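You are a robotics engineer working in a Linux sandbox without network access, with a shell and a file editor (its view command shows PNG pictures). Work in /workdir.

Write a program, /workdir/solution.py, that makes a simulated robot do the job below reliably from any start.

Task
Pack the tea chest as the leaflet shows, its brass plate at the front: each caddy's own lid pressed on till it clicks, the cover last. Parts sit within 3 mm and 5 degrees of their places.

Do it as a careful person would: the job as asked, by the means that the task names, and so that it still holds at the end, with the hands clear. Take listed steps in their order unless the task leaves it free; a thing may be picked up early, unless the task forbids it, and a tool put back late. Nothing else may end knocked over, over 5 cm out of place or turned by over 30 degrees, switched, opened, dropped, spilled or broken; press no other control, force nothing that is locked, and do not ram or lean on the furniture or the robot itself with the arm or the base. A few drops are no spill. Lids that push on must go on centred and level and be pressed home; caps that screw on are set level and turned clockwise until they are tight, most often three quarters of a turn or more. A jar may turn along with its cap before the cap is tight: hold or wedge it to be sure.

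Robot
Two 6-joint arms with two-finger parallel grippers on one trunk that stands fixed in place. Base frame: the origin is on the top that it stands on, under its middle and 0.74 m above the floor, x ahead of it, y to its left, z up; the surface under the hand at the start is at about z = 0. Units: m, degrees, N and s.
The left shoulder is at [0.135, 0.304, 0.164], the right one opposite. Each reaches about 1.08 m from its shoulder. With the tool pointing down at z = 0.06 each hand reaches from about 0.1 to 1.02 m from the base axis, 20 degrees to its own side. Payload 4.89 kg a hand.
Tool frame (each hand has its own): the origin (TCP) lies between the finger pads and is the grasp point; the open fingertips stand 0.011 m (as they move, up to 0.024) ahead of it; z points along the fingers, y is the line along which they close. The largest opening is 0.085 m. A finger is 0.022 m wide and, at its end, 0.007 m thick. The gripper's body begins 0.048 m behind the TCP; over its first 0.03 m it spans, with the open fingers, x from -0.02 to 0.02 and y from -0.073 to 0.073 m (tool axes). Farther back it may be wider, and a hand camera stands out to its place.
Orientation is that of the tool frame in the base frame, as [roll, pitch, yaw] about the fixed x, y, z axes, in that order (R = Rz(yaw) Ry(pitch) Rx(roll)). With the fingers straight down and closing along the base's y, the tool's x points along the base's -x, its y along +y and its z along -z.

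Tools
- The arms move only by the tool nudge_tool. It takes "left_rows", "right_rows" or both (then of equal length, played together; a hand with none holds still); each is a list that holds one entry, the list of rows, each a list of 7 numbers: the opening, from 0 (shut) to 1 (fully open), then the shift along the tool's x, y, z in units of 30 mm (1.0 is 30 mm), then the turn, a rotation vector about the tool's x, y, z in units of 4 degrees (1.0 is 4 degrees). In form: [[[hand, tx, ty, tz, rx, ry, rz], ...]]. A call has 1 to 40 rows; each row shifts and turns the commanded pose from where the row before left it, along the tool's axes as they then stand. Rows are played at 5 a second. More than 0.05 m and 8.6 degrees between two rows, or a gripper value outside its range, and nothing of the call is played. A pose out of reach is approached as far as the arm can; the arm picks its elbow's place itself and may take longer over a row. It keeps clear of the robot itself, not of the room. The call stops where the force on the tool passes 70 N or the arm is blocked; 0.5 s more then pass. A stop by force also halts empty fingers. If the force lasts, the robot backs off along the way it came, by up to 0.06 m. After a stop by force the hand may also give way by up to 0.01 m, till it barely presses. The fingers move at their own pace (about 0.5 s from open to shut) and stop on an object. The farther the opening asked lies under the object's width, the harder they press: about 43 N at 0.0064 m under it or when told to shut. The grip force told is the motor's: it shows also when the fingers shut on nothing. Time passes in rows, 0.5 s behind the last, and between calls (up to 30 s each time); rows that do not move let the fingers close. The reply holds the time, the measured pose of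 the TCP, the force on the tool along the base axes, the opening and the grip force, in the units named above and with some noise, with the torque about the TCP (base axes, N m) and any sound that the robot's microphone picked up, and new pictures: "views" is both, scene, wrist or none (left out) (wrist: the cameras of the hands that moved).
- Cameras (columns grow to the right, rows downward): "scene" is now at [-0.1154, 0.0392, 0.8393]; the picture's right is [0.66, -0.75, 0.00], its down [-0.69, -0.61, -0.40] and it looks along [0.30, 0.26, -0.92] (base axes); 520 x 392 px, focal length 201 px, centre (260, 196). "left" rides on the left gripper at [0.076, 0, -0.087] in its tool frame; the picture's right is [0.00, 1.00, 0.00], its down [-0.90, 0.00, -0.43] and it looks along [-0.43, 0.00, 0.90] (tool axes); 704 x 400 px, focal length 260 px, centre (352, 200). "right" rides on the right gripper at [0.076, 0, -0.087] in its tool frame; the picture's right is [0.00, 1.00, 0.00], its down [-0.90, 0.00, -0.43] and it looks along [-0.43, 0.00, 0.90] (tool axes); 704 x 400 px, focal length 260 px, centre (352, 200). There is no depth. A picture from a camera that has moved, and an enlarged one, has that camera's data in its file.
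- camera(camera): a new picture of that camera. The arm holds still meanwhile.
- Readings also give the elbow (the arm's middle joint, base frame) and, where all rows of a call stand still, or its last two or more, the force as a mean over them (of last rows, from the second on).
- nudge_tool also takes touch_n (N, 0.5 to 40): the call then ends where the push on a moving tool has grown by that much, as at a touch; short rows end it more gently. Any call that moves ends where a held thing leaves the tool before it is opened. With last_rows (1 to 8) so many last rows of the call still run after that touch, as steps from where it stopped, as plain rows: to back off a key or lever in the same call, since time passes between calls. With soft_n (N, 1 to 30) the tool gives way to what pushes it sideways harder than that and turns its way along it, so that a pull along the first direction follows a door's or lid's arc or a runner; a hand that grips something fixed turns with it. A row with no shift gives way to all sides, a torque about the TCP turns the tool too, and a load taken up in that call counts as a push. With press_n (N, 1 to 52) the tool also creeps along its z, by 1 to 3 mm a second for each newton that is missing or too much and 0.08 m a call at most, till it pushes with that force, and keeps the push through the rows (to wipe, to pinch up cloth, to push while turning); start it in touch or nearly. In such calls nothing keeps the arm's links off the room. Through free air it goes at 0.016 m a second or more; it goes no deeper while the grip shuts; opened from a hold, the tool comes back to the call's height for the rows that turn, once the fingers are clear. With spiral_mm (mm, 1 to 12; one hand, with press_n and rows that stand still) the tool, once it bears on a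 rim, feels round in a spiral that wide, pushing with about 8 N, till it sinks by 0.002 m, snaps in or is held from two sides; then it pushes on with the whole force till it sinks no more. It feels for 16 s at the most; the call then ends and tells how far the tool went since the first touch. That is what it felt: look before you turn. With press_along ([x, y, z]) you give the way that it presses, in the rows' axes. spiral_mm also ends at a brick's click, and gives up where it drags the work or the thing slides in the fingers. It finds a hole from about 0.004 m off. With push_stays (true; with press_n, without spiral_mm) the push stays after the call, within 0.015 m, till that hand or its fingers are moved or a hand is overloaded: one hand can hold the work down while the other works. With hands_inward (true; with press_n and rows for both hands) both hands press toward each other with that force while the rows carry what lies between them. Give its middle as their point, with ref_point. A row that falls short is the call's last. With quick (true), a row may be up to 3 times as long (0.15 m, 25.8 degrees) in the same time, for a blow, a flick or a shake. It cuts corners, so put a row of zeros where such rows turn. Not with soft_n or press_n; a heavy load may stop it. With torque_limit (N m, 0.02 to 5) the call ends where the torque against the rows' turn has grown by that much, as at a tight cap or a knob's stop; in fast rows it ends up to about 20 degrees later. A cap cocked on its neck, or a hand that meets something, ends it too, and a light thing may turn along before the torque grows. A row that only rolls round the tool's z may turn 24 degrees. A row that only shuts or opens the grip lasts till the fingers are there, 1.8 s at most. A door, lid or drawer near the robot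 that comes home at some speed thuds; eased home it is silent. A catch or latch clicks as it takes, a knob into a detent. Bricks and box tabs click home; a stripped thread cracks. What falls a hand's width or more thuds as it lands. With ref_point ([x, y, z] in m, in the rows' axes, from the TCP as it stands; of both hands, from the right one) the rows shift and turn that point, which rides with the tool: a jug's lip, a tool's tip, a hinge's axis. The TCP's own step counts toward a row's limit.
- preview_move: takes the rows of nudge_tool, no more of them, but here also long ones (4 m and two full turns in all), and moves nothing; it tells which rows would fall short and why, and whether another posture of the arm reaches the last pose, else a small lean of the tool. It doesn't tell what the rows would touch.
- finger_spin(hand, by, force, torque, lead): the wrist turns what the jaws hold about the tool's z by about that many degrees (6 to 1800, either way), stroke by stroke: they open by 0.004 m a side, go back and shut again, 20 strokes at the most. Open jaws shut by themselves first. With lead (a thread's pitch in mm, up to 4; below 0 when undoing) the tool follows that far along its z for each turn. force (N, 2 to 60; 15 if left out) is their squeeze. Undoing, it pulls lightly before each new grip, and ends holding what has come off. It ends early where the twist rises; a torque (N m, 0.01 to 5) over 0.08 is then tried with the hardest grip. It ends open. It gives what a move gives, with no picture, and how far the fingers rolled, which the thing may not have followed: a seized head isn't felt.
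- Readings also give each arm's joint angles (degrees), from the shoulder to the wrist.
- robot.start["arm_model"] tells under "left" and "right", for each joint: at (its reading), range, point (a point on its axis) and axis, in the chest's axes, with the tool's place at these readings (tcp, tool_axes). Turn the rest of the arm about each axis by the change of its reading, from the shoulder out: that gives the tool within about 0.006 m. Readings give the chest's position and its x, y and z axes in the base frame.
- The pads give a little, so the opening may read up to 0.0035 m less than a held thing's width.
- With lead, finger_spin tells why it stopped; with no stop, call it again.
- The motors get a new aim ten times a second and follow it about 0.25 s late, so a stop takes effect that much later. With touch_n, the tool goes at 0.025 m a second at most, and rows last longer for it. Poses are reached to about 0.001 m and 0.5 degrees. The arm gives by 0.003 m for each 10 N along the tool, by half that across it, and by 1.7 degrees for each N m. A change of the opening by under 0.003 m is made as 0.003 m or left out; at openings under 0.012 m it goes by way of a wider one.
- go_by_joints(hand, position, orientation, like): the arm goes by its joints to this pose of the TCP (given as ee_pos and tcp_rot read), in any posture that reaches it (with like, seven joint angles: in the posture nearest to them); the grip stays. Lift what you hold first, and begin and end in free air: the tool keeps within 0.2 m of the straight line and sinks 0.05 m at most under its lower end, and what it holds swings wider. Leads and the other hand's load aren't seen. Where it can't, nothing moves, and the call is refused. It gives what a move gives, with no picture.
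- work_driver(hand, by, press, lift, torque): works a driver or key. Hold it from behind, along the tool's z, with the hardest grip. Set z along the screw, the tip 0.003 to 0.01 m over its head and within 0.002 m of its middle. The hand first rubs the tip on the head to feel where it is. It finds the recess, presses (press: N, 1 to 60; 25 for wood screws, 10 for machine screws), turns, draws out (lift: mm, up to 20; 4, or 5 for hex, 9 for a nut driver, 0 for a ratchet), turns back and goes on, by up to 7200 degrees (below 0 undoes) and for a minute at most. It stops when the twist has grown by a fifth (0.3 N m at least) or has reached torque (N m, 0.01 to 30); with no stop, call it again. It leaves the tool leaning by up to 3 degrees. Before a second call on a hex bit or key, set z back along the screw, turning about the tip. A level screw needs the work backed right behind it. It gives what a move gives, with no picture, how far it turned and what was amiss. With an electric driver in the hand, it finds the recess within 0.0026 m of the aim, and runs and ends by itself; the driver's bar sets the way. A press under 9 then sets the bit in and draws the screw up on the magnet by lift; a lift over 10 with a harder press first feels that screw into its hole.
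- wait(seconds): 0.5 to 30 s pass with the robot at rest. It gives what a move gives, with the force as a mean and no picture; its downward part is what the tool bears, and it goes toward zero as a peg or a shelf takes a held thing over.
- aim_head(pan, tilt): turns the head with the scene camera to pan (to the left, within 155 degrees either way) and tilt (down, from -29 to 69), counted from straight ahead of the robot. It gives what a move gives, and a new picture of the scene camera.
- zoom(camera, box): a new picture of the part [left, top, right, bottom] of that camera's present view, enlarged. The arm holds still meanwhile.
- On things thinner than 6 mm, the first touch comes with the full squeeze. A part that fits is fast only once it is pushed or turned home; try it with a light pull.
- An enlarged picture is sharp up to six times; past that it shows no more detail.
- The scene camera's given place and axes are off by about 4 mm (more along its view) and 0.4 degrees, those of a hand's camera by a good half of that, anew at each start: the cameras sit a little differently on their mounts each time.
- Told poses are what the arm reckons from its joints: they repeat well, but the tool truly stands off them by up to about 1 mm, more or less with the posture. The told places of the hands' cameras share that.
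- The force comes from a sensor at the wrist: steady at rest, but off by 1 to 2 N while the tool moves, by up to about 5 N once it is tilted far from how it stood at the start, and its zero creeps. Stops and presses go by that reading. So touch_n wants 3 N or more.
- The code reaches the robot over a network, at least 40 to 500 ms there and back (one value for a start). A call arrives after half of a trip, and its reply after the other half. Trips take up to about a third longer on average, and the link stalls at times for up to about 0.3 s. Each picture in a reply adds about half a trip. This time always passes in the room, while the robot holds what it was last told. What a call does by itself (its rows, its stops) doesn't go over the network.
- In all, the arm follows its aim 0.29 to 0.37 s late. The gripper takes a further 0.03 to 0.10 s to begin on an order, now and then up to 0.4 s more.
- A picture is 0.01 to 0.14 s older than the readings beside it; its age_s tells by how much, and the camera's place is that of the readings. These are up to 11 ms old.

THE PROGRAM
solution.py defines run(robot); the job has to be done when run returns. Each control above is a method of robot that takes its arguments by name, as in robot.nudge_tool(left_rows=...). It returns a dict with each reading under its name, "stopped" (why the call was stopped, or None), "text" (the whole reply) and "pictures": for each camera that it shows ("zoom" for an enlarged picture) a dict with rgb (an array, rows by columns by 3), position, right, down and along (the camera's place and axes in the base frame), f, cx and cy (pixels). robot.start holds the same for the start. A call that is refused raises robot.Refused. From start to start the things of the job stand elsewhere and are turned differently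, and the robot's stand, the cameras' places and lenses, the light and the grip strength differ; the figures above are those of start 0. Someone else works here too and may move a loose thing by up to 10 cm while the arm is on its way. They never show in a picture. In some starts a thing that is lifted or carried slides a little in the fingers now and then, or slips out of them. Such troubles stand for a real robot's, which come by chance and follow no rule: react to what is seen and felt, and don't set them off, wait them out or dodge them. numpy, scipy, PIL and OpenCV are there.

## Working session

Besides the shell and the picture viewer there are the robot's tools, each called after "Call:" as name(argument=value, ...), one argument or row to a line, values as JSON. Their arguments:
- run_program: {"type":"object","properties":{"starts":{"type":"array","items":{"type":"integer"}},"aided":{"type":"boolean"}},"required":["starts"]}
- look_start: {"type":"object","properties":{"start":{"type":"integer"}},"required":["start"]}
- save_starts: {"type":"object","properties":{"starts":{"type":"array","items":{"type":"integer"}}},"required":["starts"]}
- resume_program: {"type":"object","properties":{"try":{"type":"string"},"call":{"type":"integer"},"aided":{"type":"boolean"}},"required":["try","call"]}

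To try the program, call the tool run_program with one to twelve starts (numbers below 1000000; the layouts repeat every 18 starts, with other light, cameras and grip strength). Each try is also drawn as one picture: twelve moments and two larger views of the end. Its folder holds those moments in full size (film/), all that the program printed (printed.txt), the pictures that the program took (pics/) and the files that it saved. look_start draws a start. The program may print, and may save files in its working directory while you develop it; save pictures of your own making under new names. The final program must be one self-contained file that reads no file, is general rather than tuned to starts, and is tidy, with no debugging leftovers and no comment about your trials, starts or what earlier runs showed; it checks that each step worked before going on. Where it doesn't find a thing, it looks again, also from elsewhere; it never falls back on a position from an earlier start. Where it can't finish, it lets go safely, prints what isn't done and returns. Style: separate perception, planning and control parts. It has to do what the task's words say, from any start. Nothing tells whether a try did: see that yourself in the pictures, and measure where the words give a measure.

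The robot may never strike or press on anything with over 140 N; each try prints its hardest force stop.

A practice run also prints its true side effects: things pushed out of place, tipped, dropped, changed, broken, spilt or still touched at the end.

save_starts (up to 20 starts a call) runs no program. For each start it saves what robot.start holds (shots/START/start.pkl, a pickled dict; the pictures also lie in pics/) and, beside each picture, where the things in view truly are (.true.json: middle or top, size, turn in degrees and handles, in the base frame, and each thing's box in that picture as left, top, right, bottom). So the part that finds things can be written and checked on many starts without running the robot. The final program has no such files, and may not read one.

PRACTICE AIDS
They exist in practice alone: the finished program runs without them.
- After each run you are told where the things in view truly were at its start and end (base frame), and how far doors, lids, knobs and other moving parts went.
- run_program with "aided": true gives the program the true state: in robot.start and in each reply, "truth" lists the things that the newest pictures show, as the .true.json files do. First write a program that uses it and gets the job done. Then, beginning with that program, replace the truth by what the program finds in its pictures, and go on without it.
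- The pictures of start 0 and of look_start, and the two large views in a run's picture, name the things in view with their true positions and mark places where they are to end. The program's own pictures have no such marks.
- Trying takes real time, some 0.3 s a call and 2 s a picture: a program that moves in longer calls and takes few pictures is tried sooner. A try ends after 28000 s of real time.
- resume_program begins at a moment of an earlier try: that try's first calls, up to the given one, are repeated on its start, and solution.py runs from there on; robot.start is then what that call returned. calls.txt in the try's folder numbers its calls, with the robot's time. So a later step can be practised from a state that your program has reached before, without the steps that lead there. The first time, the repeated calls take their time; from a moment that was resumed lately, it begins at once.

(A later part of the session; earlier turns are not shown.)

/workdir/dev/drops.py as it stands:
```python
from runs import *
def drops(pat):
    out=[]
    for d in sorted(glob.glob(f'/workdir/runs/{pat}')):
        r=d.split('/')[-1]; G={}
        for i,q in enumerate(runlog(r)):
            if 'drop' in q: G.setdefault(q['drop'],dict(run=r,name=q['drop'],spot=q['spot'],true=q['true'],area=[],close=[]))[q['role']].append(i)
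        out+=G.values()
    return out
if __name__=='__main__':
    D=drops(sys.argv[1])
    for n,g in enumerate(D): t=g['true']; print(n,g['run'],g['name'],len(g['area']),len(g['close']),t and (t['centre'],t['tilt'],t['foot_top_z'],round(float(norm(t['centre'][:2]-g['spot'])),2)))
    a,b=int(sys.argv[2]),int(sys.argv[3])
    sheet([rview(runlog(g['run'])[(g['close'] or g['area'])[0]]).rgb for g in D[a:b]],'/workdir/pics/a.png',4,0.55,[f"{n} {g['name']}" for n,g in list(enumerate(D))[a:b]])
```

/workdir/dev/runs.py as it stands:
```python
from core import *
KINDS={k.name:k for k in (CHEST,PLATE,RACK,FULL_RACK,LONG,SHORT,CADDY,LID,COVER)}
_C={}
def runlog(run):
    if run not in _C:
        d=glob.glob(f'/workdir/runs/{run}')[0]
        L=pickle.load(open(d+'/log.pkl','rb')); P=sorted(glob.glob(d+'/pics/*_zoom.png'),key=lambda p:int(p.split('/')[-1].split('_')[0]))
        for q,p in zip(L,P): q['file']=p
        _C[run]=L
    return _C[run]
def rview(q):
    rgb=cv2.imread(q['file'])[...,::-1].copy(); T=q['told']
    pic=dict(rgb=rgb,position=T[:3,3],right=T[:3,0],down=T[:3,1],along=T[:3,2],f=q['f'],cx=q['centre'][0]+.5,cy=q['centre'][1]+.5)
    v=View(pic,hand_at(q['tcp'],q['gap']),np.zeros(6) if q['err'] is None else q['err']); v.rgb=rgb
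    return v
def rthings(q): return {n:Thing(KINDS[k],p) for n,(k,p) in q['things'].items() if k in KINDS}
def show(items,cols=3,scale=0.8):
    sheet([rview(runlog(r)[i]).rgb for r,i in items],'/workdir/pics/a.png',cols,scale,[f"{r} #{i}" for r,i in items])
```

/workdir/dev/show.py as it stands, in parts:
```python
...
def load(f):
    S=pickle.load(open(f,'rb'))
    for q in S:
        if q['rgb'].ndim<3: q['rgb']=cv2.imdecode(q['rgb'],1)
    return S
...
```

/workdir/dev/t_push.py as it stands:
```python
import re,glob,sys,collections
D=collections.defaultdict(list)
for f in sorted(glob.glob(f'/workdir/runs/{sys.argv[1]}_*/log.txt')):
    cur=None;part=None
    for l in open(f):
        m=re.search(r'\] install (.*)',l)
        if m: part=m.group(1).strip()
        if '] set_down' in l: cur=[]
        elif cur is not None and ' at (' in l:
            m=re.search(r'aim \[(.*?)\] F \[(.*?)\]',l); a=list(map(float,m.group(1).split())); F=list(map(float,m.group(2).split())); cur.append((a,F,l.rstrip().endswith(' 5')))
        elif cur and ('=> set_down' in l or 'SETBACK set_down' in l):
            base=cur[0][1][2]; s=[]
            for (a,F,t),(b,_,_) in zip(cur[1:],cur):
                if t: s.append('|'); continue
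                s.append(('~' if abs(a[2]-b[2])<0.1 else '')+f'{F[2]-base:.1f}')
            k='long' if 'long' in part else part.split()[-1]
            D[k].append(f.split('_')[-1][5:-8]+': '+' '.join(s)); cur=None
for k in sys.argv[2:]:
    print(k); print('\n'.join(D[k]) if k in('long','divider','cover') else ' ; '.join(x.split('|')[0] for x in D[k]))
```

```bash
cd /workdir/dev && python3 t_push.py 026 long divider | cut -c1-220; python3 - <<'E'
from drops import *
import runs
def runlog2(run):
    return pickle.load(open(f'/workdir/runs/{run}/log.pkl','rb'))
import drops as dr
dr.runlog=runlog2
for n,g in enumerate(dr.drops('026_*')): t=g['true']; print(n,g['run'][9:],g['name'],t and (t['centre'],t['tilt'],t['foot_top_z'],round(float(norm(t['centre'][:2]-g['spot'])),2)))
E
grep -h DROP ../runs/026_*/log.txt | awk '{printf "%s/%s ", $6,$8}'
```

```text
long
18: 0.2 0.3 0.8 0.4 | 5.2
20: 0.2 3.7 ~1.5 ~3.6 ~3.9 ~0.0 1.0 3.1 ~2.7 ~0.8 0.7 | 6.6
20: 1.6 0.8 0.9 0.7 | 0.1 3.6
20: 5.2 ~3.7 ~3.8 ~3.5 ~3.2 ~3.2 ~0.9 4.9 ~5.2 ~3.8 ~3.7 ~5.6 ~5.2 ~3.3 ~7.1 ~3.2 ~3.9 ~6.4 ~1.9 ~5.3 ~3.6 ~2.8 ~1.4 7.0 4.3 ~3.3 ~1.7 ~6.1
20: 0.6 3.5 ~2.6 ~3.8 ~3.2 ~2.6 ~4.4 ~2.4 ~4.2 ~2.6 ~5.5 ~2.6 ~2.7 ~4.3 ~3.4 ~3.8 ~3.7 ~2.6 ~4.8 ~4.4 ~4.1 ~2.4 ~2.2 ~5.3 ~2.0 ~0.5 5.5
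20: -1.7 -1.2 | 4.1
20: 16.5 14.5 12.0 8.6 5.1 ~2.9 ~2.3 ~2.1 ~1.6 7.4 5.0 ~4.8 ~4.5 ~4.9 ~4.1 ~4.5 ~2.8 ~1.5 6.8 4.2 ~5.3 ~4.1 ~3.7 ~4.0 ~5.5 ~2.6 ~1.3 7.5 4.8 ~5.2 ~4.8 ~5.6 ~5.5 ~5.4 ~4.1
20: 18.1 16.2 12.9 10.2 7.0 4.4 ~4.4 ~4.6 ~4.4 ~4.5 ~4.1 ~4.1 ~4.3 ~3.6 ~4.5 ~2.2 ~-1.7 -1.6 -1.6 | 4.3 -1.8
20: 0.2 0.3 0.4 0.6 | 0.6 0.6 0.5 0.5 0.5 0.5 0.5 0.1
30: 1.6 4.4 ~3.2 ~4.4 ~3.9 ~4.7 ~1.4 2.5 ~4.1 ~0.5 1.8 3.1 ~1.3 0.6 | 3.0 7.8
31: 3.0 ~0.4 3.6 ~3.7 ~2.6 ~1.5 ~2.1 ~2.2 ~2.0 ~-0.2 1.6 1.3 5.2 ~2.8 ~3.4 ~1.8 ~0.9 3.5 ~2.7 ~2.0 ~2.6 ~2.9 ~0.4 0.2 | 0.1 0.1 0.1 0.1 0.1 0.0 0.0 0.1 0.5
32: -0.3 0.1 0.2 -0.1 | 3.8
34: 2.0 5.1 ~4.8 ~4.4 ~3.4 ~4.4 ~4.3 ~3.2 ~3.6 ~3.1 ~2.2 ~3.2 ~1.4 4.7 ~4.4 ~3.6 ~3.9 ~4.7 ~4.4 ~3.1 ~3.0 ~0.8 3.9 ~1.3 3.7 ~4.4 ~1.5 ~0.3 0.6 | 1.3 4.6
34: 3.5 ~0.0 0.1 0.7 0.7 | 0.2 1.6 4.3
34: 0.5 0.5 | 2.1 6.0 0.8
34: 2.3 ~1.9 ~3.1 ~1.5 ~1.9 ~2.5 ~0.6 3.1 ~3.4 ~4.9 ~3.7 ~1.1 2.9 ~4.3 ~1.0 0.6 0.7 | 3.1 7.0
divider
18: 0.2 0.3 0.2 3.5 ~0.4 0.5 0.4 0.8 0.5 0.6 | 0.9 7.4
18: 0.5 0.6 0.5 0.9 0.8 1.1 0.9 0.7 | 1.1 2.8 5.2
18: 0.6 0.7 0.7 0.6 0.6 1.2 0.4 0.4 | 1.9 3.0 5.5
18: 0.9 0.5 | 4.9 0.4
18: 0.5 0.6 0.5 1.9 0.8 0.9 0.6 1.4 | 1.2 2.7 5.0
18: 0.8 0.6 0.6 3.7 ~0.7 0.9 0.9 0.5 1.1 1.1 | -0.4 3.4
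18: 1.3 0.8 | 0.5 1.6 6.0 -0.2
18: 0.3 0.6 0.2 0.5 0.6 0.3 0.5 0.4 | 4.9
20: 0.4 0.3 0.1 0.5 1.2 0.8 0.7 0.4 | 1.7 6.8
20: 0.3 0.3 0.3 0.2 0.4 0.4 0.2 0.3 | 0.8 6.4
30: 0.1 0.1 0.5 3.2 ~0.4 0.3 2.6 ~0.6 0.3 0.1 0.0 | 5.2
30: 0.4 0.4 0.3 0.5 0.3 0.3 0.2 0.3 | 0.5 1.2 5.9
31: 0.1 0.3 2.7 ~3.7 ~1.8 ~2.3 ~1.8 ~0.2 2.8 ~4.2 ~0.1 -0.4 0.5 0.9 0.3 0.2 | 2.2 6.8
31: 0.7 0.9 1.9 6.4 6.1 0.8 15.7 13.8 10.7 7.7 4.5 ~3.8 ~1.4 3.0 ~4.9 ~2.3 ~0.0 0.1 0.7 0.7 0.8 | 3.9
32: 0.0 0.2 0.0 0.2 0.4 0.2 0.4 0.1 | 0.3 4.7
32: 0.6 0.6 0.3 0.6 0.6 0.6 0.7 1.0 | 3.9
34: 0.6 1.1 0.5 2.6 ~1.8 ~1.4 ~1.5 ~0.5 -0.2 0.7 0.9 1.1 0.6 | 0.4 5.0
34: 0.5 0.3 0.7 0.6 0.0 0.9 0.6 0.4 | 0.8 2.6 8.6
0 18 black caddy ([0.134, 0.147, 0.03], 0, [0.0, 0.06], 0.04)
1 18 red lid ([0.308, 0.228, 0.008], 0, [0.0, 0.015], 0.08)
2 18 yellow lid ([0.388, 0.313, 0.008], 0, [0.0, 0.015], 0.07)
3 18 white lid ([0.393, 0.225, 0.008], 0, [0.0, 0.015], 0.08)
4 18 black lid ([0.357, 0.35, 0.008], 180, [0.0, 0.015], 0.15)
5 18 cover ([0.374, 0.37, 0.037], 0, [0.0, 0.073], 0.12)
6 20 red caddy ([0.181, 0.278, 0.03], 0, [0.0, 0.06], 0.09)
7 30 green caddy ([0.335, -0.194, 0.03], 0, [0.0, 0.06], 0.08)
8 30 yellow caddy ([0.336, -0.115, 0.03], 0, [0.0, 0.06], 0.06)
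9 30 black caddy ([0.273, -0.124, 0.024], 90, [-0.004, 0.052], 0.11)
10 30 green lid ([0.431, -0.323, 0.008], 0, [0.0, 0.015], 0.04)
11 30 red lid ([0.471, -0.167, 0.017], 154, [-0.004, 0.038], 0.15)
12 30 yellow lid ([0.427, -0.071, 0.008], 180, [0.0, 0.015], 0.06)
13 31 green caddy ([0.388, 0.196, 0.024], 90, [-0.004, 0.052], 0.14)
14 31 red caddy ([0.25, 0.378, 0.056], 39, [0.013, 0.098], 0.09)
15 31 blue caddy ([0.329, 0.195, 0.024], 90, [-0.007, 0.055], 0.2)
16 31 black caddy ([0.253, 0.208, 0.024], 90, [-0.007, 0.056], 0.06)
17 31 green lid ([0.352, 0.296, 0.017], 27, [-0.003, 0.038], 0.12)
18 32 blue caddy ([0.094, 0.093, 0.024], 90, [-0.008, 0.057], 0.21)
19 32 green lid ([0.458, -0.008, 0.008], 180, [0.0, 0.015], 0.14)
20 32 red lid ([0.354, -0.017, 0.07], 30, [0.047, 0.093], 0.05)
21 34 red caddy ([0.257, -0.065, 0.056], 39, [0.013, 0.1], 0.03)
22 34 black caddy ([0.121, -0.133, 0.03], 0, [0.0, 0.06], 0.04)
23 34 red lid ([0.381, -0.17, 0.008], 0, [0.0, 0.015], 0.04)
24 34 yellow lid ([0.446, -0.08, 0.008], 180, [0.0, 0.015], 0.13)
25 34 blue lid ([0.314, -0.007, 0.016], 180, [0.008, 0.023], 0.08)
26 34 white lid ([0.398, -0.094, 0.008], 180, [0.0, 0.015], 0.17)
1/3 3/5 3/5 2/4 6/8 of/[0.3 5/7 2/4 2/4 5/7 1/3 3/5 5/7 3/5 8/10 3/5 2/4 7/9 5/7 8/10 7/9 15/17 1/3 1/3 7/9 9/11 6/8 
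```

```bash
cd /workdir && sed -n '/install long/,/SETBACK install/p' runs/026_start20/log.txt | grep -v preview | cut -c1-170 | head -42;  sed -n '/install long/,/SETBACK install/p' runs/026_start34/log.txt | grep -v preview | cut -c1-170 | head -40
```

```text
[59 92s] install long divider
[59 92s] examine long divider
[62 94s]  picture#18 left (270.6,621.1,160.8 y0.2 t0.1) f620
[62 94s]   fit#18 refit long divider 0.80 (287.5,621.3,4.0 y0.0 t0.0) moved[-0.1 -0.1  0. ] err[0.5 1.3 0. ] dyaw 0.0 TILT 0 long
[62 94s] plan long divider 
[63 94s]   -> left pick (287.5,621.3,44.9 y90.0 t0.0) drop (289.9,387.7,48.9 y-89.9 t0.0) w 0.004
[63 94s] grasp long divider left  chest
[65 98s]  picture#19 left (287.2,621.3,104.8 y89.8 t0.3) f362
[65 98s]   fit#19 refit long divider 0.87 (287.1,621.6,4.0 y0.1 t0.0) moved[-0.4  0.3  0. ] err[0.1 1.6 0. ] dyaw 0.1 TILT 0 long
[67 102s]       at (287.2,621.5,45.3 y90.3 t0.2) aim [287.1 621.6  44.9] F [ 0.2 -0.7  0.1] M [11.  3.  1.] 6
[68 104s]   gap 0.0041
[68 104s] bring_over long divider 
[72 111s]  picture#20 left (289.1,352.2,139.5 y-89.8 t0.1) f260
[72 111s]   fit#20 fit_held long divider 0.80 (290.4,353.5,98.2 y-179.8 t0.1) moved[1.2 1.4 0. ] err[ 1.4 -0.5 -0.8] dyaw 0.2 TILT 0 long
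[72 111s]   fit#20 fit_held long divider 0.80 (290.4,349.5,98.7 y-179.8 t0.1) moved[ 1.2 -2.6  0.5] err[ 1.4 -4.5 -0.3] dyaw 0.2 TILT 0 long
[72 111s]   fit#20 fit_held long divider 0.77 (290.4,349.3,99.0 y-179.8 t2.5) moved[ 1.2 -1.8  0.8] err[ 1.3 -3.8 -0. ] dyaw 0.2 TILT 0 long
[72 111s]   fit#20 refit chest 0.74 (287.8,386.3,0.1 y0.1 t0.0) moved[-2.2 -1.4  0.1] err[0.8 1.3 0.1] dyaw 0.1 TILT 0 tea
[72 111s] set_down  
[74 114s]       at (286.2,385.4,87.8 y-89.8 t0.1) aim [286.5 385.   88.4] F [ 0.2 -0.2 -0.2] M [ 6. -2.  2.]
[75 116s]       at (286.2,385.3,81.8 y-89.8 t0.1) aim [286.5 385.   82.1] F [ 0.1 -0.5  0. ] M [ 7. -3.  2.]
[76 117s]       at (286.1,385.3,81.2 y-89.7 t0.4) aim [286.5 385.   80.4] F [-0.4 -3.2  3.5] M [28.  1.  5.]
[77 119s]       at (286.8,384.2,80.6 y-89.8 t0.1) aim [286.5 383.9  80.4] F [-0.2 -1.   1.3] M [11. -2.  1.]
[78 120s]       at (285.7,384.6,80.7 y-90.0 t0.3) aim [285.4 385.   80.4] F [ 1.5 -4.2  3.4] M [21. -4. -9.]
[79 122s]       at (287.0,384.6,80.3 y-89.8 t0.4) aim [287.6 385.   80.4] F [-1.6 -5.1  3.7] M [23. 10. 19.]
[80 123s]       at (285.2,383.5,80.1 y-90.1 t0.2) aim [285.4 383.9  80.4] F [ 0.2 -0.3 -0.2] M [ 5. 11.  1.]
[81 124s]       at (285.1,384.1,78.7 y-90.0 t0.1) aim [285.4 383.9  78.9] F [ 0.5 -0.5  0.8] M [-4. -4.  9.]
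[82 126s]       at (285.7,384.4,77.3 y-90.0 t0.2) aim [285.4 383.9  76.6] F [ 0.8 -0.2  2.9] M [-18.  -3.   8.]
[83 127s]       at (286.1,384.8,76.8 y-89.9 t0.2) aim [286.5 385.   76.6] F [ 0.3 -4.1  2.5] M [ 6.  0. 18.]
[84 128s]       at (286.4,384.7,75.6 y-89.9 t0.1) aim [286.5 383.9  76.6] F [ 1.  -1.3  0.6] M [ 6. -6. 12.]
[85 130s]       at (286.6,384.6,74.7 y-90.0 t0.1) aim [286.5 383.9  75.1] F [ 0.7 -0.7  0.5] M [0. 1. 9.]
[86 132s]    stopped stopped in row 2 (left hand): the force on the tool changed by as much as was asked; the commanded pose now li heard None gap 0.0041 0.0853
[86 132s]       at (286.7,384.5,59.0 y-90.1 t0.2) aim [286.5 383.9  50.4] F [-0.5 -0.5  1.1] M [2. 0. 8.] 5
[87 133s]       at (286.9,384.6,59.0 y-90.0 t0.2) aim [286.5 383.9  57. ] F [-1.4 -1.1  6.4] M [-1. -1.  3.]
[87 133s] SETBACK set_down it came to rest 10 mm above its seat
[87 133s] SETBACK install it came to rest 10 mm above its seat
[88 135s] install long divider
[88 135s] bring_over long divider 
[91 137s]  picture#21 left (288.5,351.1,140.6 y-89.6 t0.4) f260
[91 137s]   fit#21 fit_held long divider 0.76 (289.1,352.1,99.3 y-179.6 t0.4) moved[-0.4 -0.2  0. ] err[1.3 0.2 9.3] dyaw 0.4 TILT 1 long
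[91 137s]   fit#21 fit_held long divider 0.77 (289.0,352.9,91.8 y-179.6 t0.4) moved[-0.5  0.6 -7.4] err[1.1 1.  1.8] dyaw 0.4 TILT 1 long
[91 137s]   fit#21 fit_held long divider 0.79 (289.0,350.0,93.6 y-179.6 t5.3) moved[-0.5 -0.3 -5.8] err[1.1 0.  3.5] dyaw 0.4 TILT 1 long
[91 137s]   fit#21 refit chest 0.74 (287.5,387.0,0.2 y-0.1 t0.0) moved[-0.2  0.7  0.1] err[1.5 1.  0.2] dyaw -0.1 TILT 0 tea
[36 47s] install long divider
[36 47s] examine long divider
[39 49s]  picture#11 left (269.5,219.0,161.0 y-0.1 t0.1) f620
[39 49s]   fit#11 refit long divider 0.79 (287.0,218.5,4.0 y0.1 t0.0) moved[-0.2 -0.2  0. ] err[-0.  -1.5 -0. ] dyaw 0.1 TILT 0 long
[39 49s] plan long divider 
[40 49s]   -> left pick (287.0,218.5,44.9 y-89.9 t0.0) drop (288.3,-11.4,48.9 y-90.0 t0.0) w 0.004
[40 49s] grasp long divider left  chest
[42 53s]  picture#12 left (286.9,218.7,105.2 y-89.8 t0.3) f363
[42 53s]   fit#12 refit long divider 0.94 (286.6,218.7,4.0 y0.1 t0.0) moved[-0.3  0.2  0. ] err[-0.4 -1.3 -0. ] dyaw 0.1 TILT 0 long
[44 57s]       at (286.9,218.8,45.1 y-89.8 t0.3) aim [286.6 218.7  44.9] F [-0.1  0.3  0.3] M [-3. -2.  0.] 6
[45 58s]   gap 0.004
[45 58s] bring_over long divider 
[49 62s]  picture#13 left (287.9,-46.7,140.4 y-89.8 t0.3) f260
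[49 62s]   fit#13 fit_held long divider 0.80 (287.8,-46.4,99.3 y0.2 t0.3) moved[0.  0.4 0. ] err[-0.1 -1.5  0.3] dyaw 0.2 TILT 0 long
[49 62s]   fit#13 fit_held long divider 0.80 (287.8,-46.4,99.5 y0.2 t0.3) moved[0.  0.4 0.2] err[-0.1 -1.5  0.5] dyaw 0.2 TILT 0 long
[49 62s]   fit#13 fit_held long divider 0.79 (287.8,-46.7,99.5 y0.2 t0.4) moved[0.  0.3 0.2] err[-0.1 -1.6  0.5] dyaw 0.2 TILT 0 long
[49 62s]   fit#13 refit chest 0.74 (287.1,-11.5,0.1 y0.1 t0.0) moved[-1.2 -0.1  0.1] 
[49 62s] set_down  
[51 65s]       at (287.1,-11.4,87.9 y-89.8 t0.3) aim [287.  -11.6  88.2] F [ 0.  -0.8 -0.1] M [10. -3.  0.]
[52 66s]       at (287.3,-11.7,82.4 y-89.8 t0.4) aim [287.  -11.6  81.9] F [-0.2 -0.9  1.9] M [26. -3.  0.]
[53 68s]       at (287.4,-11.9,81.5 y-89.7 t0.4) aim [287.  -11.6  80.2] F [-0.9 -1.7  5. ] M [44. -2.  4.]
[54 69s]       at (287.1,-11.9,80.7 y-89.8 t0.7) aim [287.  -12.7  80.2] F [-0.8  0.7  4.7] M [ 47. -11.   1.]
[55 70s]       at (286.7,-11.8,81.0 y-90.0 t0.5) aim [285.9 -11.6  80.2] F [ 0.8 -1.4  4.3] M [ 35. -10.  -8.]
[56 72s]       at (286.7,-12.2,80.8 y-89.9 t0.5) aim [285.9 -12.7  80.2] F [0.3 0.8 3.3] M [34. -9. -5.]
[57 73s]       at (288.1,-11.5,80.9 y-89.6 t0.3) aim [288.1 -11.6  80.2] F [-1.2 -1.2  4.3] M [36.  5. 12.]
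[58 74s]       at (287.4,-10.6,80.9 y-89.8 t0.4) aim [287.  -10.5  80.2] F [ 0.1 -2.1  4.2] M [29.  2. -2.]
[59 75s]       at (287.9,-12.1,80.5 y-89.8 t0.4) aim [288.1 -12.7  80.2] F [-0.5  0.8  3.1] M [28. -1.  2.]
[60 77s]       at (286.4,-10.8,80.7 y-90.0 t0.4) aim [285.9 -10.5  80.2] F [ 1.  -1.2  3.5] M [28. -2. -8.]
[61 78s]       at (286.9,-12.6,80.3 y-89.8 t0.4) aim [287.  -13.8  80.2] F [-0.3  0.5  3. ] M [33. -4. -1.]
[62 79s]       at (285.3,-11.4,80.4 y-89.8 t0.4) aim [284.8 -11.6  80.2] F [-0.  -1.1  2.1] M [29. -5. -1.]
[63 81s]       at (288.2,-10.8,80.1 y-89.6 t0.2) aim [288.1 -10.5  80.2] F [-1.5 -1.   3.1] M [36.  2.  9.]
[64 82s]       at (286.6,-13.5,80.2 y-89.8 t0.2) aim [285.9 -13.8  80.2] F [-0.3 -0.   1.3] M [13. -1.  0.]
[65 83s]       at (286.6,-13.7,79.9 y-89.7 t0.5) aim [285.9 -13.8  78.7] F [-0.6 -1.4  4.6] M [40.  0.  2.]
[66 85s]       at (285.9,-13.6,79.7 y-90.0 t0.6) aim [284.8 -13.8  78.7] F [ 0.7 -1.2  4.3] M [ 40. -14. -12.]
[67 86s]       at (285.7,-14.6,79.1 y-89.9 t0.4) aim [285.9 -14.9  78.7] F [-0.2  0.3  3.5] M [44. -8. -4.]
[68 88s]       at (285.3,-13.8,79.8 y-89.9 t0.4) aim [284.8 -12.7  78.7] F [ 0.4 -4.8  3.8] M [12. -2. -4.]
[69 89s]       at (285.3,-14.5,79.3 y-89.8 t0.4) aim [284.8 -14.9  78.7] F [0.1 1.3 4.6] M [31. -5. -3.]
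[70 90s]       at (286.3,-14.4,79.0 y-89.8 t0.3) aim [287.  -14.9  78.7] F [-3.8  0.   4.3] M [35. 10.  1.]
[71 91s]       at (287.1,-11.4,79.1 y-89.7 t0.2) aim [287.  -11.6  78.7] F [-0.7 -2.9  3. ] M [32.  0.  3.]
[72 93s]       at (287.7,-13.1,78.6 y-89.8 t0.4) aim [288.1 -13.8  78.7] F [-0.7  0.7  2.9] M [31. -5.  0.]
```

```bash
cd /workdir; ls; wc -l src/*.py dev/*.py; cat dev/build.sh
```

```text
__pycache__
dev
mos.py
pics
runs
shots
solution.py
src
start0
    20 src/00_header.py
    72 src/10_geometry.py
   105 src/20_shapes.py
    96 src/30_kit.py
   196 src/40_perception.py
   244 src/45_finding.py
   246 src/50_planning.py
   191 src/60_control.py
   471 src/70_job.py
    41 dev/base0.py
    74 dev/collect.py
    30 dev/core.py
    11 dev/core0.py
     5 dev/data.py
    14 dev/drops.py
    75 dev/hook.py
    38 dev/hook_collect.py
    59 dev/meas_chest.py
     9 dev/probes.py
    50 dev/run_collect.py
    15 dev/run_lid.py
    62 dev/run_phys.py
    18 dev/runs.py
    19 dev/show.py
     3 dev/sub.py
    22 dev/t.py
    18 dev/t_box.py
    13 dev/t_cal.py
    32 dev/t_col.py
    28 dev/t_dims.py
    17 dev/t_feat.py
    29 dev/t_find.py
    17 dev/t_held2.py
    15 dev/t_lab0.py
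    17 dev/t_plate2.py
    19 dev/t_push.py
  2391 total
#!/bin/bash
cd /workdir; cat src/*.py > solution.py; [ "$1" = dev ] && cat dev/hook.py >> solution.py; python3 -m py_compile solution.py && wc -l solution.py
```

```bash
cd /workdir; cat src/00_header.py src/10_geometry.py src/20_shapes.py src/30_kit.py
```

```text
"""Pack the tea chest as its leaflet shows: dividers, caddies, lids, cover.

The parts of this file: geometry, shapes, the kit, perception, planning, control, the job.
Lengths are in metres, angles in degrees and forces in newtons. A pose is a 4 x 4 matrix in
the base frame. A thing's own origin is the middle of its foot, and its front faces its own -x.
"""
from dataclasses import dataclass, field, replace
from functools import cached_property, lru_cache
from itertools import combinations, islice, product

import cv2
import numpy as np
from numpy.linalg import inv, norm
from scipy.fft import fft2, ifft2
from scipy.ndimage import maximum_filter, maximum_filter1d, uniform_filter1d
from scipy.optimize import least_squares, linear_sum_assignment
from scipy.spatial.transform import Rotation

MM = 0.001
FINGERS_DOWN = np.diag([-1.0, 1.0, -1.0])


# ---------------------------------------------------------------- geometry

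def turn(axis, degrees):
    """Rotation matrix about 'x', 'y' or 'z'."""
    return Rotation.from_euler(axis, degrees, degrees=True).as_matrix()


def pose(position=(0, 0, 0), axes=None):
    """A 4 x 4 pose from a position and a rotation matrix."""
    T = np.eye(4)
    T[:3, 3] = position
    if axes is not None:
        T[:3, :3] = axes
    return T


def upright(x, y, z=0.0, yaw=0.0):
    """The pose of a thing that stands level."""
    return pose((x, y, z), turn("z", yaw))


def hand_pose(position, yaw, pitch=0.0):
    """Fingers down, turned by yaw (0: camera toward the robot), leaning about the closing line."""
    return pose(position, turn("z", yaw) @ FINGERS_DOWN @ turn("y", pitch))


def shifted(T, dx=0.0, dy=0.0, dz=0.0):
    """The pose moved along the base axes."""
    return pose(T[:3, 3] + (dx, dy, dz), T[:3, :3])


def at_height(T, z):
    return shifted(T, dz=z - T[2, 3])


def apply(T, points):
    return np.asarray(points, float) @ T[:3, :3].T + T[:3, 3]


def twist(v):
    """The pose for a shift (m) and a rotation vector (rad), given as six numbers."""
    return pose(v[:3], Rotation.from_rotvec(v[3:]).as_matrix())


def rotation_vector(axes):
    return Rotation.from_matrix(axes).as_rotvec()


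def wrap(degrees, period=360.0):
    return (degrees + period / 2) % period - period / 2


def yaw_of(T):
    """The turn of a thing or a hand about the vertical, read off its y axis."""
    return float(np.degrees(np.arctan2(-T[0, 1], T[1, 1])))


def tilt_of(T):
    """The angle between a thing's z axis and the vertical."""
    return float(np.degrees(np.arccos(np.clip(T[2, 2], -1, 1))))


def apart(A, B):
    """Level distance between two poses."""
    return float(np.linalg.norm(A[:2, 3] - B[:2, 3]))


def unit(v):
    v = np.asarray(v, float)
    return v / np.maximum(np.linalg.norm(v, axis=-1, keepdims=True), 1e-12)


# ---------------------------------------------------------------- shapes

class Block:
    """A box in a thing's own axes, given in mm.

    shade tells whether it looks lighter (1) or darker (-1) than what lies behind it, 0 if that
    varies, and None if its outline is not to be looked for.
    """

    def __init__(self, x, y, z, shade=None):
        self.low, self.high = np.sort(np.array([x, y, z], float), axis=1).T * MM
        self.shade = shade

    def corners(self):
        return np.array(list(product(*zip(self.low, self.high))))

    def wireframe(self):
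        """Points along the edges."""
        return np.vstack([np.linspace(a, b, 2 + int(norm(a - b) / (6 * MM)))
                          for a, b in combinations(self.corners(), 2) if np.count_nonzero(a - b) == 1])

    def distance(self, points):
        beyond = np.maximum(self.low - points, points - self.high)
        return norm(np.maximum(beyond, 0), axis=-1) + np.minimum(beyond.max(axis=-1), 0)

    def hides(self, eye, points):
        rays = points - eye + 1e-12
        a, b = (self.low + SKIN - eye) / rays, (self.high - SKIN - eye) / rays
        enter, leave = np.minimum(a, b).max(axis=1), np.maximum(a, b).min(axis=1)
        return (enter < leave) & (enter < 1) & (leave > 0)

    def outline(self, eye):
        """Points on the silhouette, its direction there, and the direction toward the inside."""
        ends, faces = (self.low, self.high), (eye < self.low, eye > self.high)
        for along, i, j in product(range(3), (0, 1), (0, 1)):
            a, b = (along + 1) % 3, (along + 2) % 3
            if faces[i][a] == faces[j][b]:
                continue
            length = self.high[along] - self.low[along]
            count = max(2, round(length / EDGE_STEP))
            points, direction, inward = np.zeros((3, count, 3))
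            points[:, along] = self.low[along] + length * (np.arange(count) + 0.5) / count
            points[:, a], points[:, b] = ends[i][a], ends[j][b]
            direction[:, along] = 1
            inward[:, a], inward[:, b] = 1 - 2 * i, 1 - 2 * j
            yield points, direction, inward


class Drum:
    """A cylinder round a thing's own z axis, given in mm."""

    def __init__(self, radius, z, shade=None):
        self.radius, self.bottom, self.top = radius * MM, z[0] * MM, z[1] * MM
        self.shade = shade

    def corners(self):
        return np.vstack([ring(self.radius, z, 12) for z in (self.bottom, self.top)])

    def wireframe(self):
        return self.corners()

    def distance(self, points):
        beyond = np.stack([norm(points[..., :2], axis=-1) - self.radius,
                           np.maximum(self.bottom - points[..., 2], points[..., 2] - self.top)], -1)
        return norm(np.maximum(beyond, 0), axis=-1) + np.minimum(beyond.max(axis=-1), 0)

    def hides(self, eye, points):
        rays = points - eye + 1e-12
        a, b = [(z - eye[2]) / rays[:, 2] for z in (self.bottom + SKIN, self.top - SKIN)]
        enter, leave = np.maximum(np.minimum(a, b), 0), np.minimum(np.maximum(a, b), 1)
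        nearest = np.clip(-(rays[:, :2] @ eye[:2]) / (rays[:, :2] ** 2).sum(axis=1), enter, leave)
        passing = norm(eye[:2] + nearest[:, None] * rays[:, :2], axis=1)
        return (enter < leave) & (passing < self.radius - SKIN)

    def outline(self, eye):
        """Points on the rims and flanks in sight, their direction, and the way toward the inside."""
        outward = ring(1.0, 0.0, 2 * round(np.pi * self.radius / EDGE_STEP))
        near_side = outward @ eye > self.radius
        for z, open_to_eye in ((self.top, eye[2] > self.top), (self.bottom, eye[2] < self.bottom)):
            shown = outward[near_side | open_to_eye]
            yield shown * self.radius + (0, 0, z), np.cross((0, 0, 1), shown), -shown
        if norm(eye[:2]) > self.radius:
            heights = np.arange(self.bottom + EDGE_STEP / 2, self.top, EDGE_STEP)
            for side in (-1, 1):
                angle = np.arctan2(eye[1], eye[0]) + side * np.arccos(self.radius / norm(eye[:2]))
                flank = np.tile((np.cos(angle), np.sin(angle), 0), (len(heights), 1))
                up = np.tile((0.0, 0.0, 1.0), (len(heights), 1))
                yield flank * self.radius + up * heights[:, None], up, -flank


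SKIN = 0.3 * MM         # a solid does not hide what lies this near its surface
EDGE_STEP = 2.5 * MM    # between the points of an outline


def ring(radius, z, count):
    angles = np.arange(count) * 2 * np.pi / count
    return np.column_stack([radius * np.cos(angles), radius * np.sin(angles), np.full(count, z)])


def frame(inner, outer, z, shade=None):
    """The four bars of a rectangular frame, from its half sizes."""
    return ([Block((s * inner[0], s * outer[0]), (-outer[1], outer[1]), z, shade) for s in (-1, 1)]
            + [Block((-outer[0], outer[0]), (s * inner[1], s * outer[1]), z, shade) for s in (-1, 1)])


# ---------------------------------------------------------------- the kit and the hand

@dataclass(frozen=True, eq=False)
class Kind:
    """A sort of thing: the solids it is made of, and further shapes that only give outlines."""
    name: str
    solids: list
    marks: list = field(default_factory=list)

    @cached_property
    def points(self):
        return np.vstack([solid.wireframe() for solid in self.solids])

    @cached_property
    def middle(self):
        return (self.points.min(axis=0) + self.points.max(axis=0)) / 2

    @cached_property
    def radius(self):
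        return norm(self.points - self.middle, axis=1).max()


@dataclass(eq=False)
class Thing:
    kind: Kind
    pose: np.ndarray
    support: float = 0.0            # the share of its outline that a picture bore out
    misfits: np.ndarray = None      # how badly each paint has explained its looks so far

    @property
    def place(self):
        return self.pose[:3, 3]

    @property
    def middle(self):
        return apply(self.pose, self.kind.middle)

    @property
    def points(self):
        return apply(self.pose, self.kind.points)

    def at(self, new_pose):
        return replace(self, pose=new_pose)


CHEST = Kind("chest",
             frame((56, 85), (66, 95), (0, 34)) + frame((56.2, 85.2), (59.8, 88.8), (34, 42), 1)
             + [Block((-66, 66), (-95, 95), (0, 8))],
             [Block((-66, 66), (-95, 95), (0, 34), -1)])
PLATE = Kind("brass plate", [Block((-67, -66), (-24, 24), (10, 24))])       # in the chest's axes
RACK = Kind("rack",
            [Block((-58, 58), (-45, 45), (0, 4), -1)]
            + [Block((x - 3, x + 3), (-45, 45), (4, 18)) for x in (-45.5, -34.5, -5.5, 5.5, 34.5, 45.5)])
LONG = Kind("long divider", [Block((-2, 2), (-84.5, 84.5), (0, 44), 0)],
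            [Block((-2, 2), (y - 2.3, y + 2.3), (44, 44), 0) for y in (-29, 29)])
SHORT = Kind("short divider", [Block((-2, 2), (-55.5, 55.5), (0, 44), 0)])
RACK_SLOTS = (-0.04, 0.0, 0.04)
FULL_RACK = Kind("rack with dividers",
                 RACK.solids + [Block((x / MM - 2, x / MM + 2), (-55.5, 55.5), (4, 48), 0) for x in RACK_SLOTS])
CADDY = Kind("caddy", [Drum(24, (0.5, 50), 0), Drum(21.5, (50, 60))],
             [Drum(21.5, (50, 50), 0), Drum(20.8, (60, 60), 0)])
LID = Kind("lid", [Drum(24, (0, 14.5), 0)])
COVER = Kind("cover",
             frame((61, 90), (66, 95), (0, 51)) + frame((50, 79), (66, 95), (47, 51))
             + [Drum(10.6, (60, 72.5), 0)],
             [Block((-66, 66), (-95, 95), (0, 51), -1)] + frame((50, 79), (66, 95), (51, 51), 0))
ROUND, DIVIDERS = (CADDY, LID), (LONG, SHORT)


def fingertip_reach(gap):
    """How far the fingertips stand ahead of the TCP at an opening."""
    return np.sqrt(0.057 ** 2 - (gap / 2 - 0.005) ** 2) - 0.033


@lru_cache
def hand_kind(gap):
    """The gripper and its camera in the tool's axes, at an opening."""
    inner, tip = gap / 2 / MM, fingertip_reach(gap) / MM
    solids = [Block((-38, 38), (-45, 45), (-150, -60)), Block((-20, 20), (-45, 45), (-78, -48)),
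              Block((38, 95), (-25, 25), (-125, -97))]
    for s in (-1, 1):
        solids += [Block((-11, 11), (s * inner, s * (inner + 7.5)), (tip - 38, tip)),
                   Block((-7.5, 7.5), (s * inner, s * (inner + 13.5)), (tip - 38, tip - 4)),
                   Block((-14, 14), (s * inner, s * (inner + 30)), (tip - 58, tip - 38)),
                   Block((-20, 20), (s * min(inner, 20), s * 73), (-78, tip - 58))]
    return Kind("hand", solids)


def hand_at(tool_pose, gap):
    return Thing(hand_kind(round(float(gap), 3)), tool_pose)


# An arm's foot and the shoulder that swings round it, which lies along the own x axis.
SHOULDER = Kind("shoulder", [Drum(76, (0, 232)), Block((0, 205), (-62, 62), (100, 228))])
```

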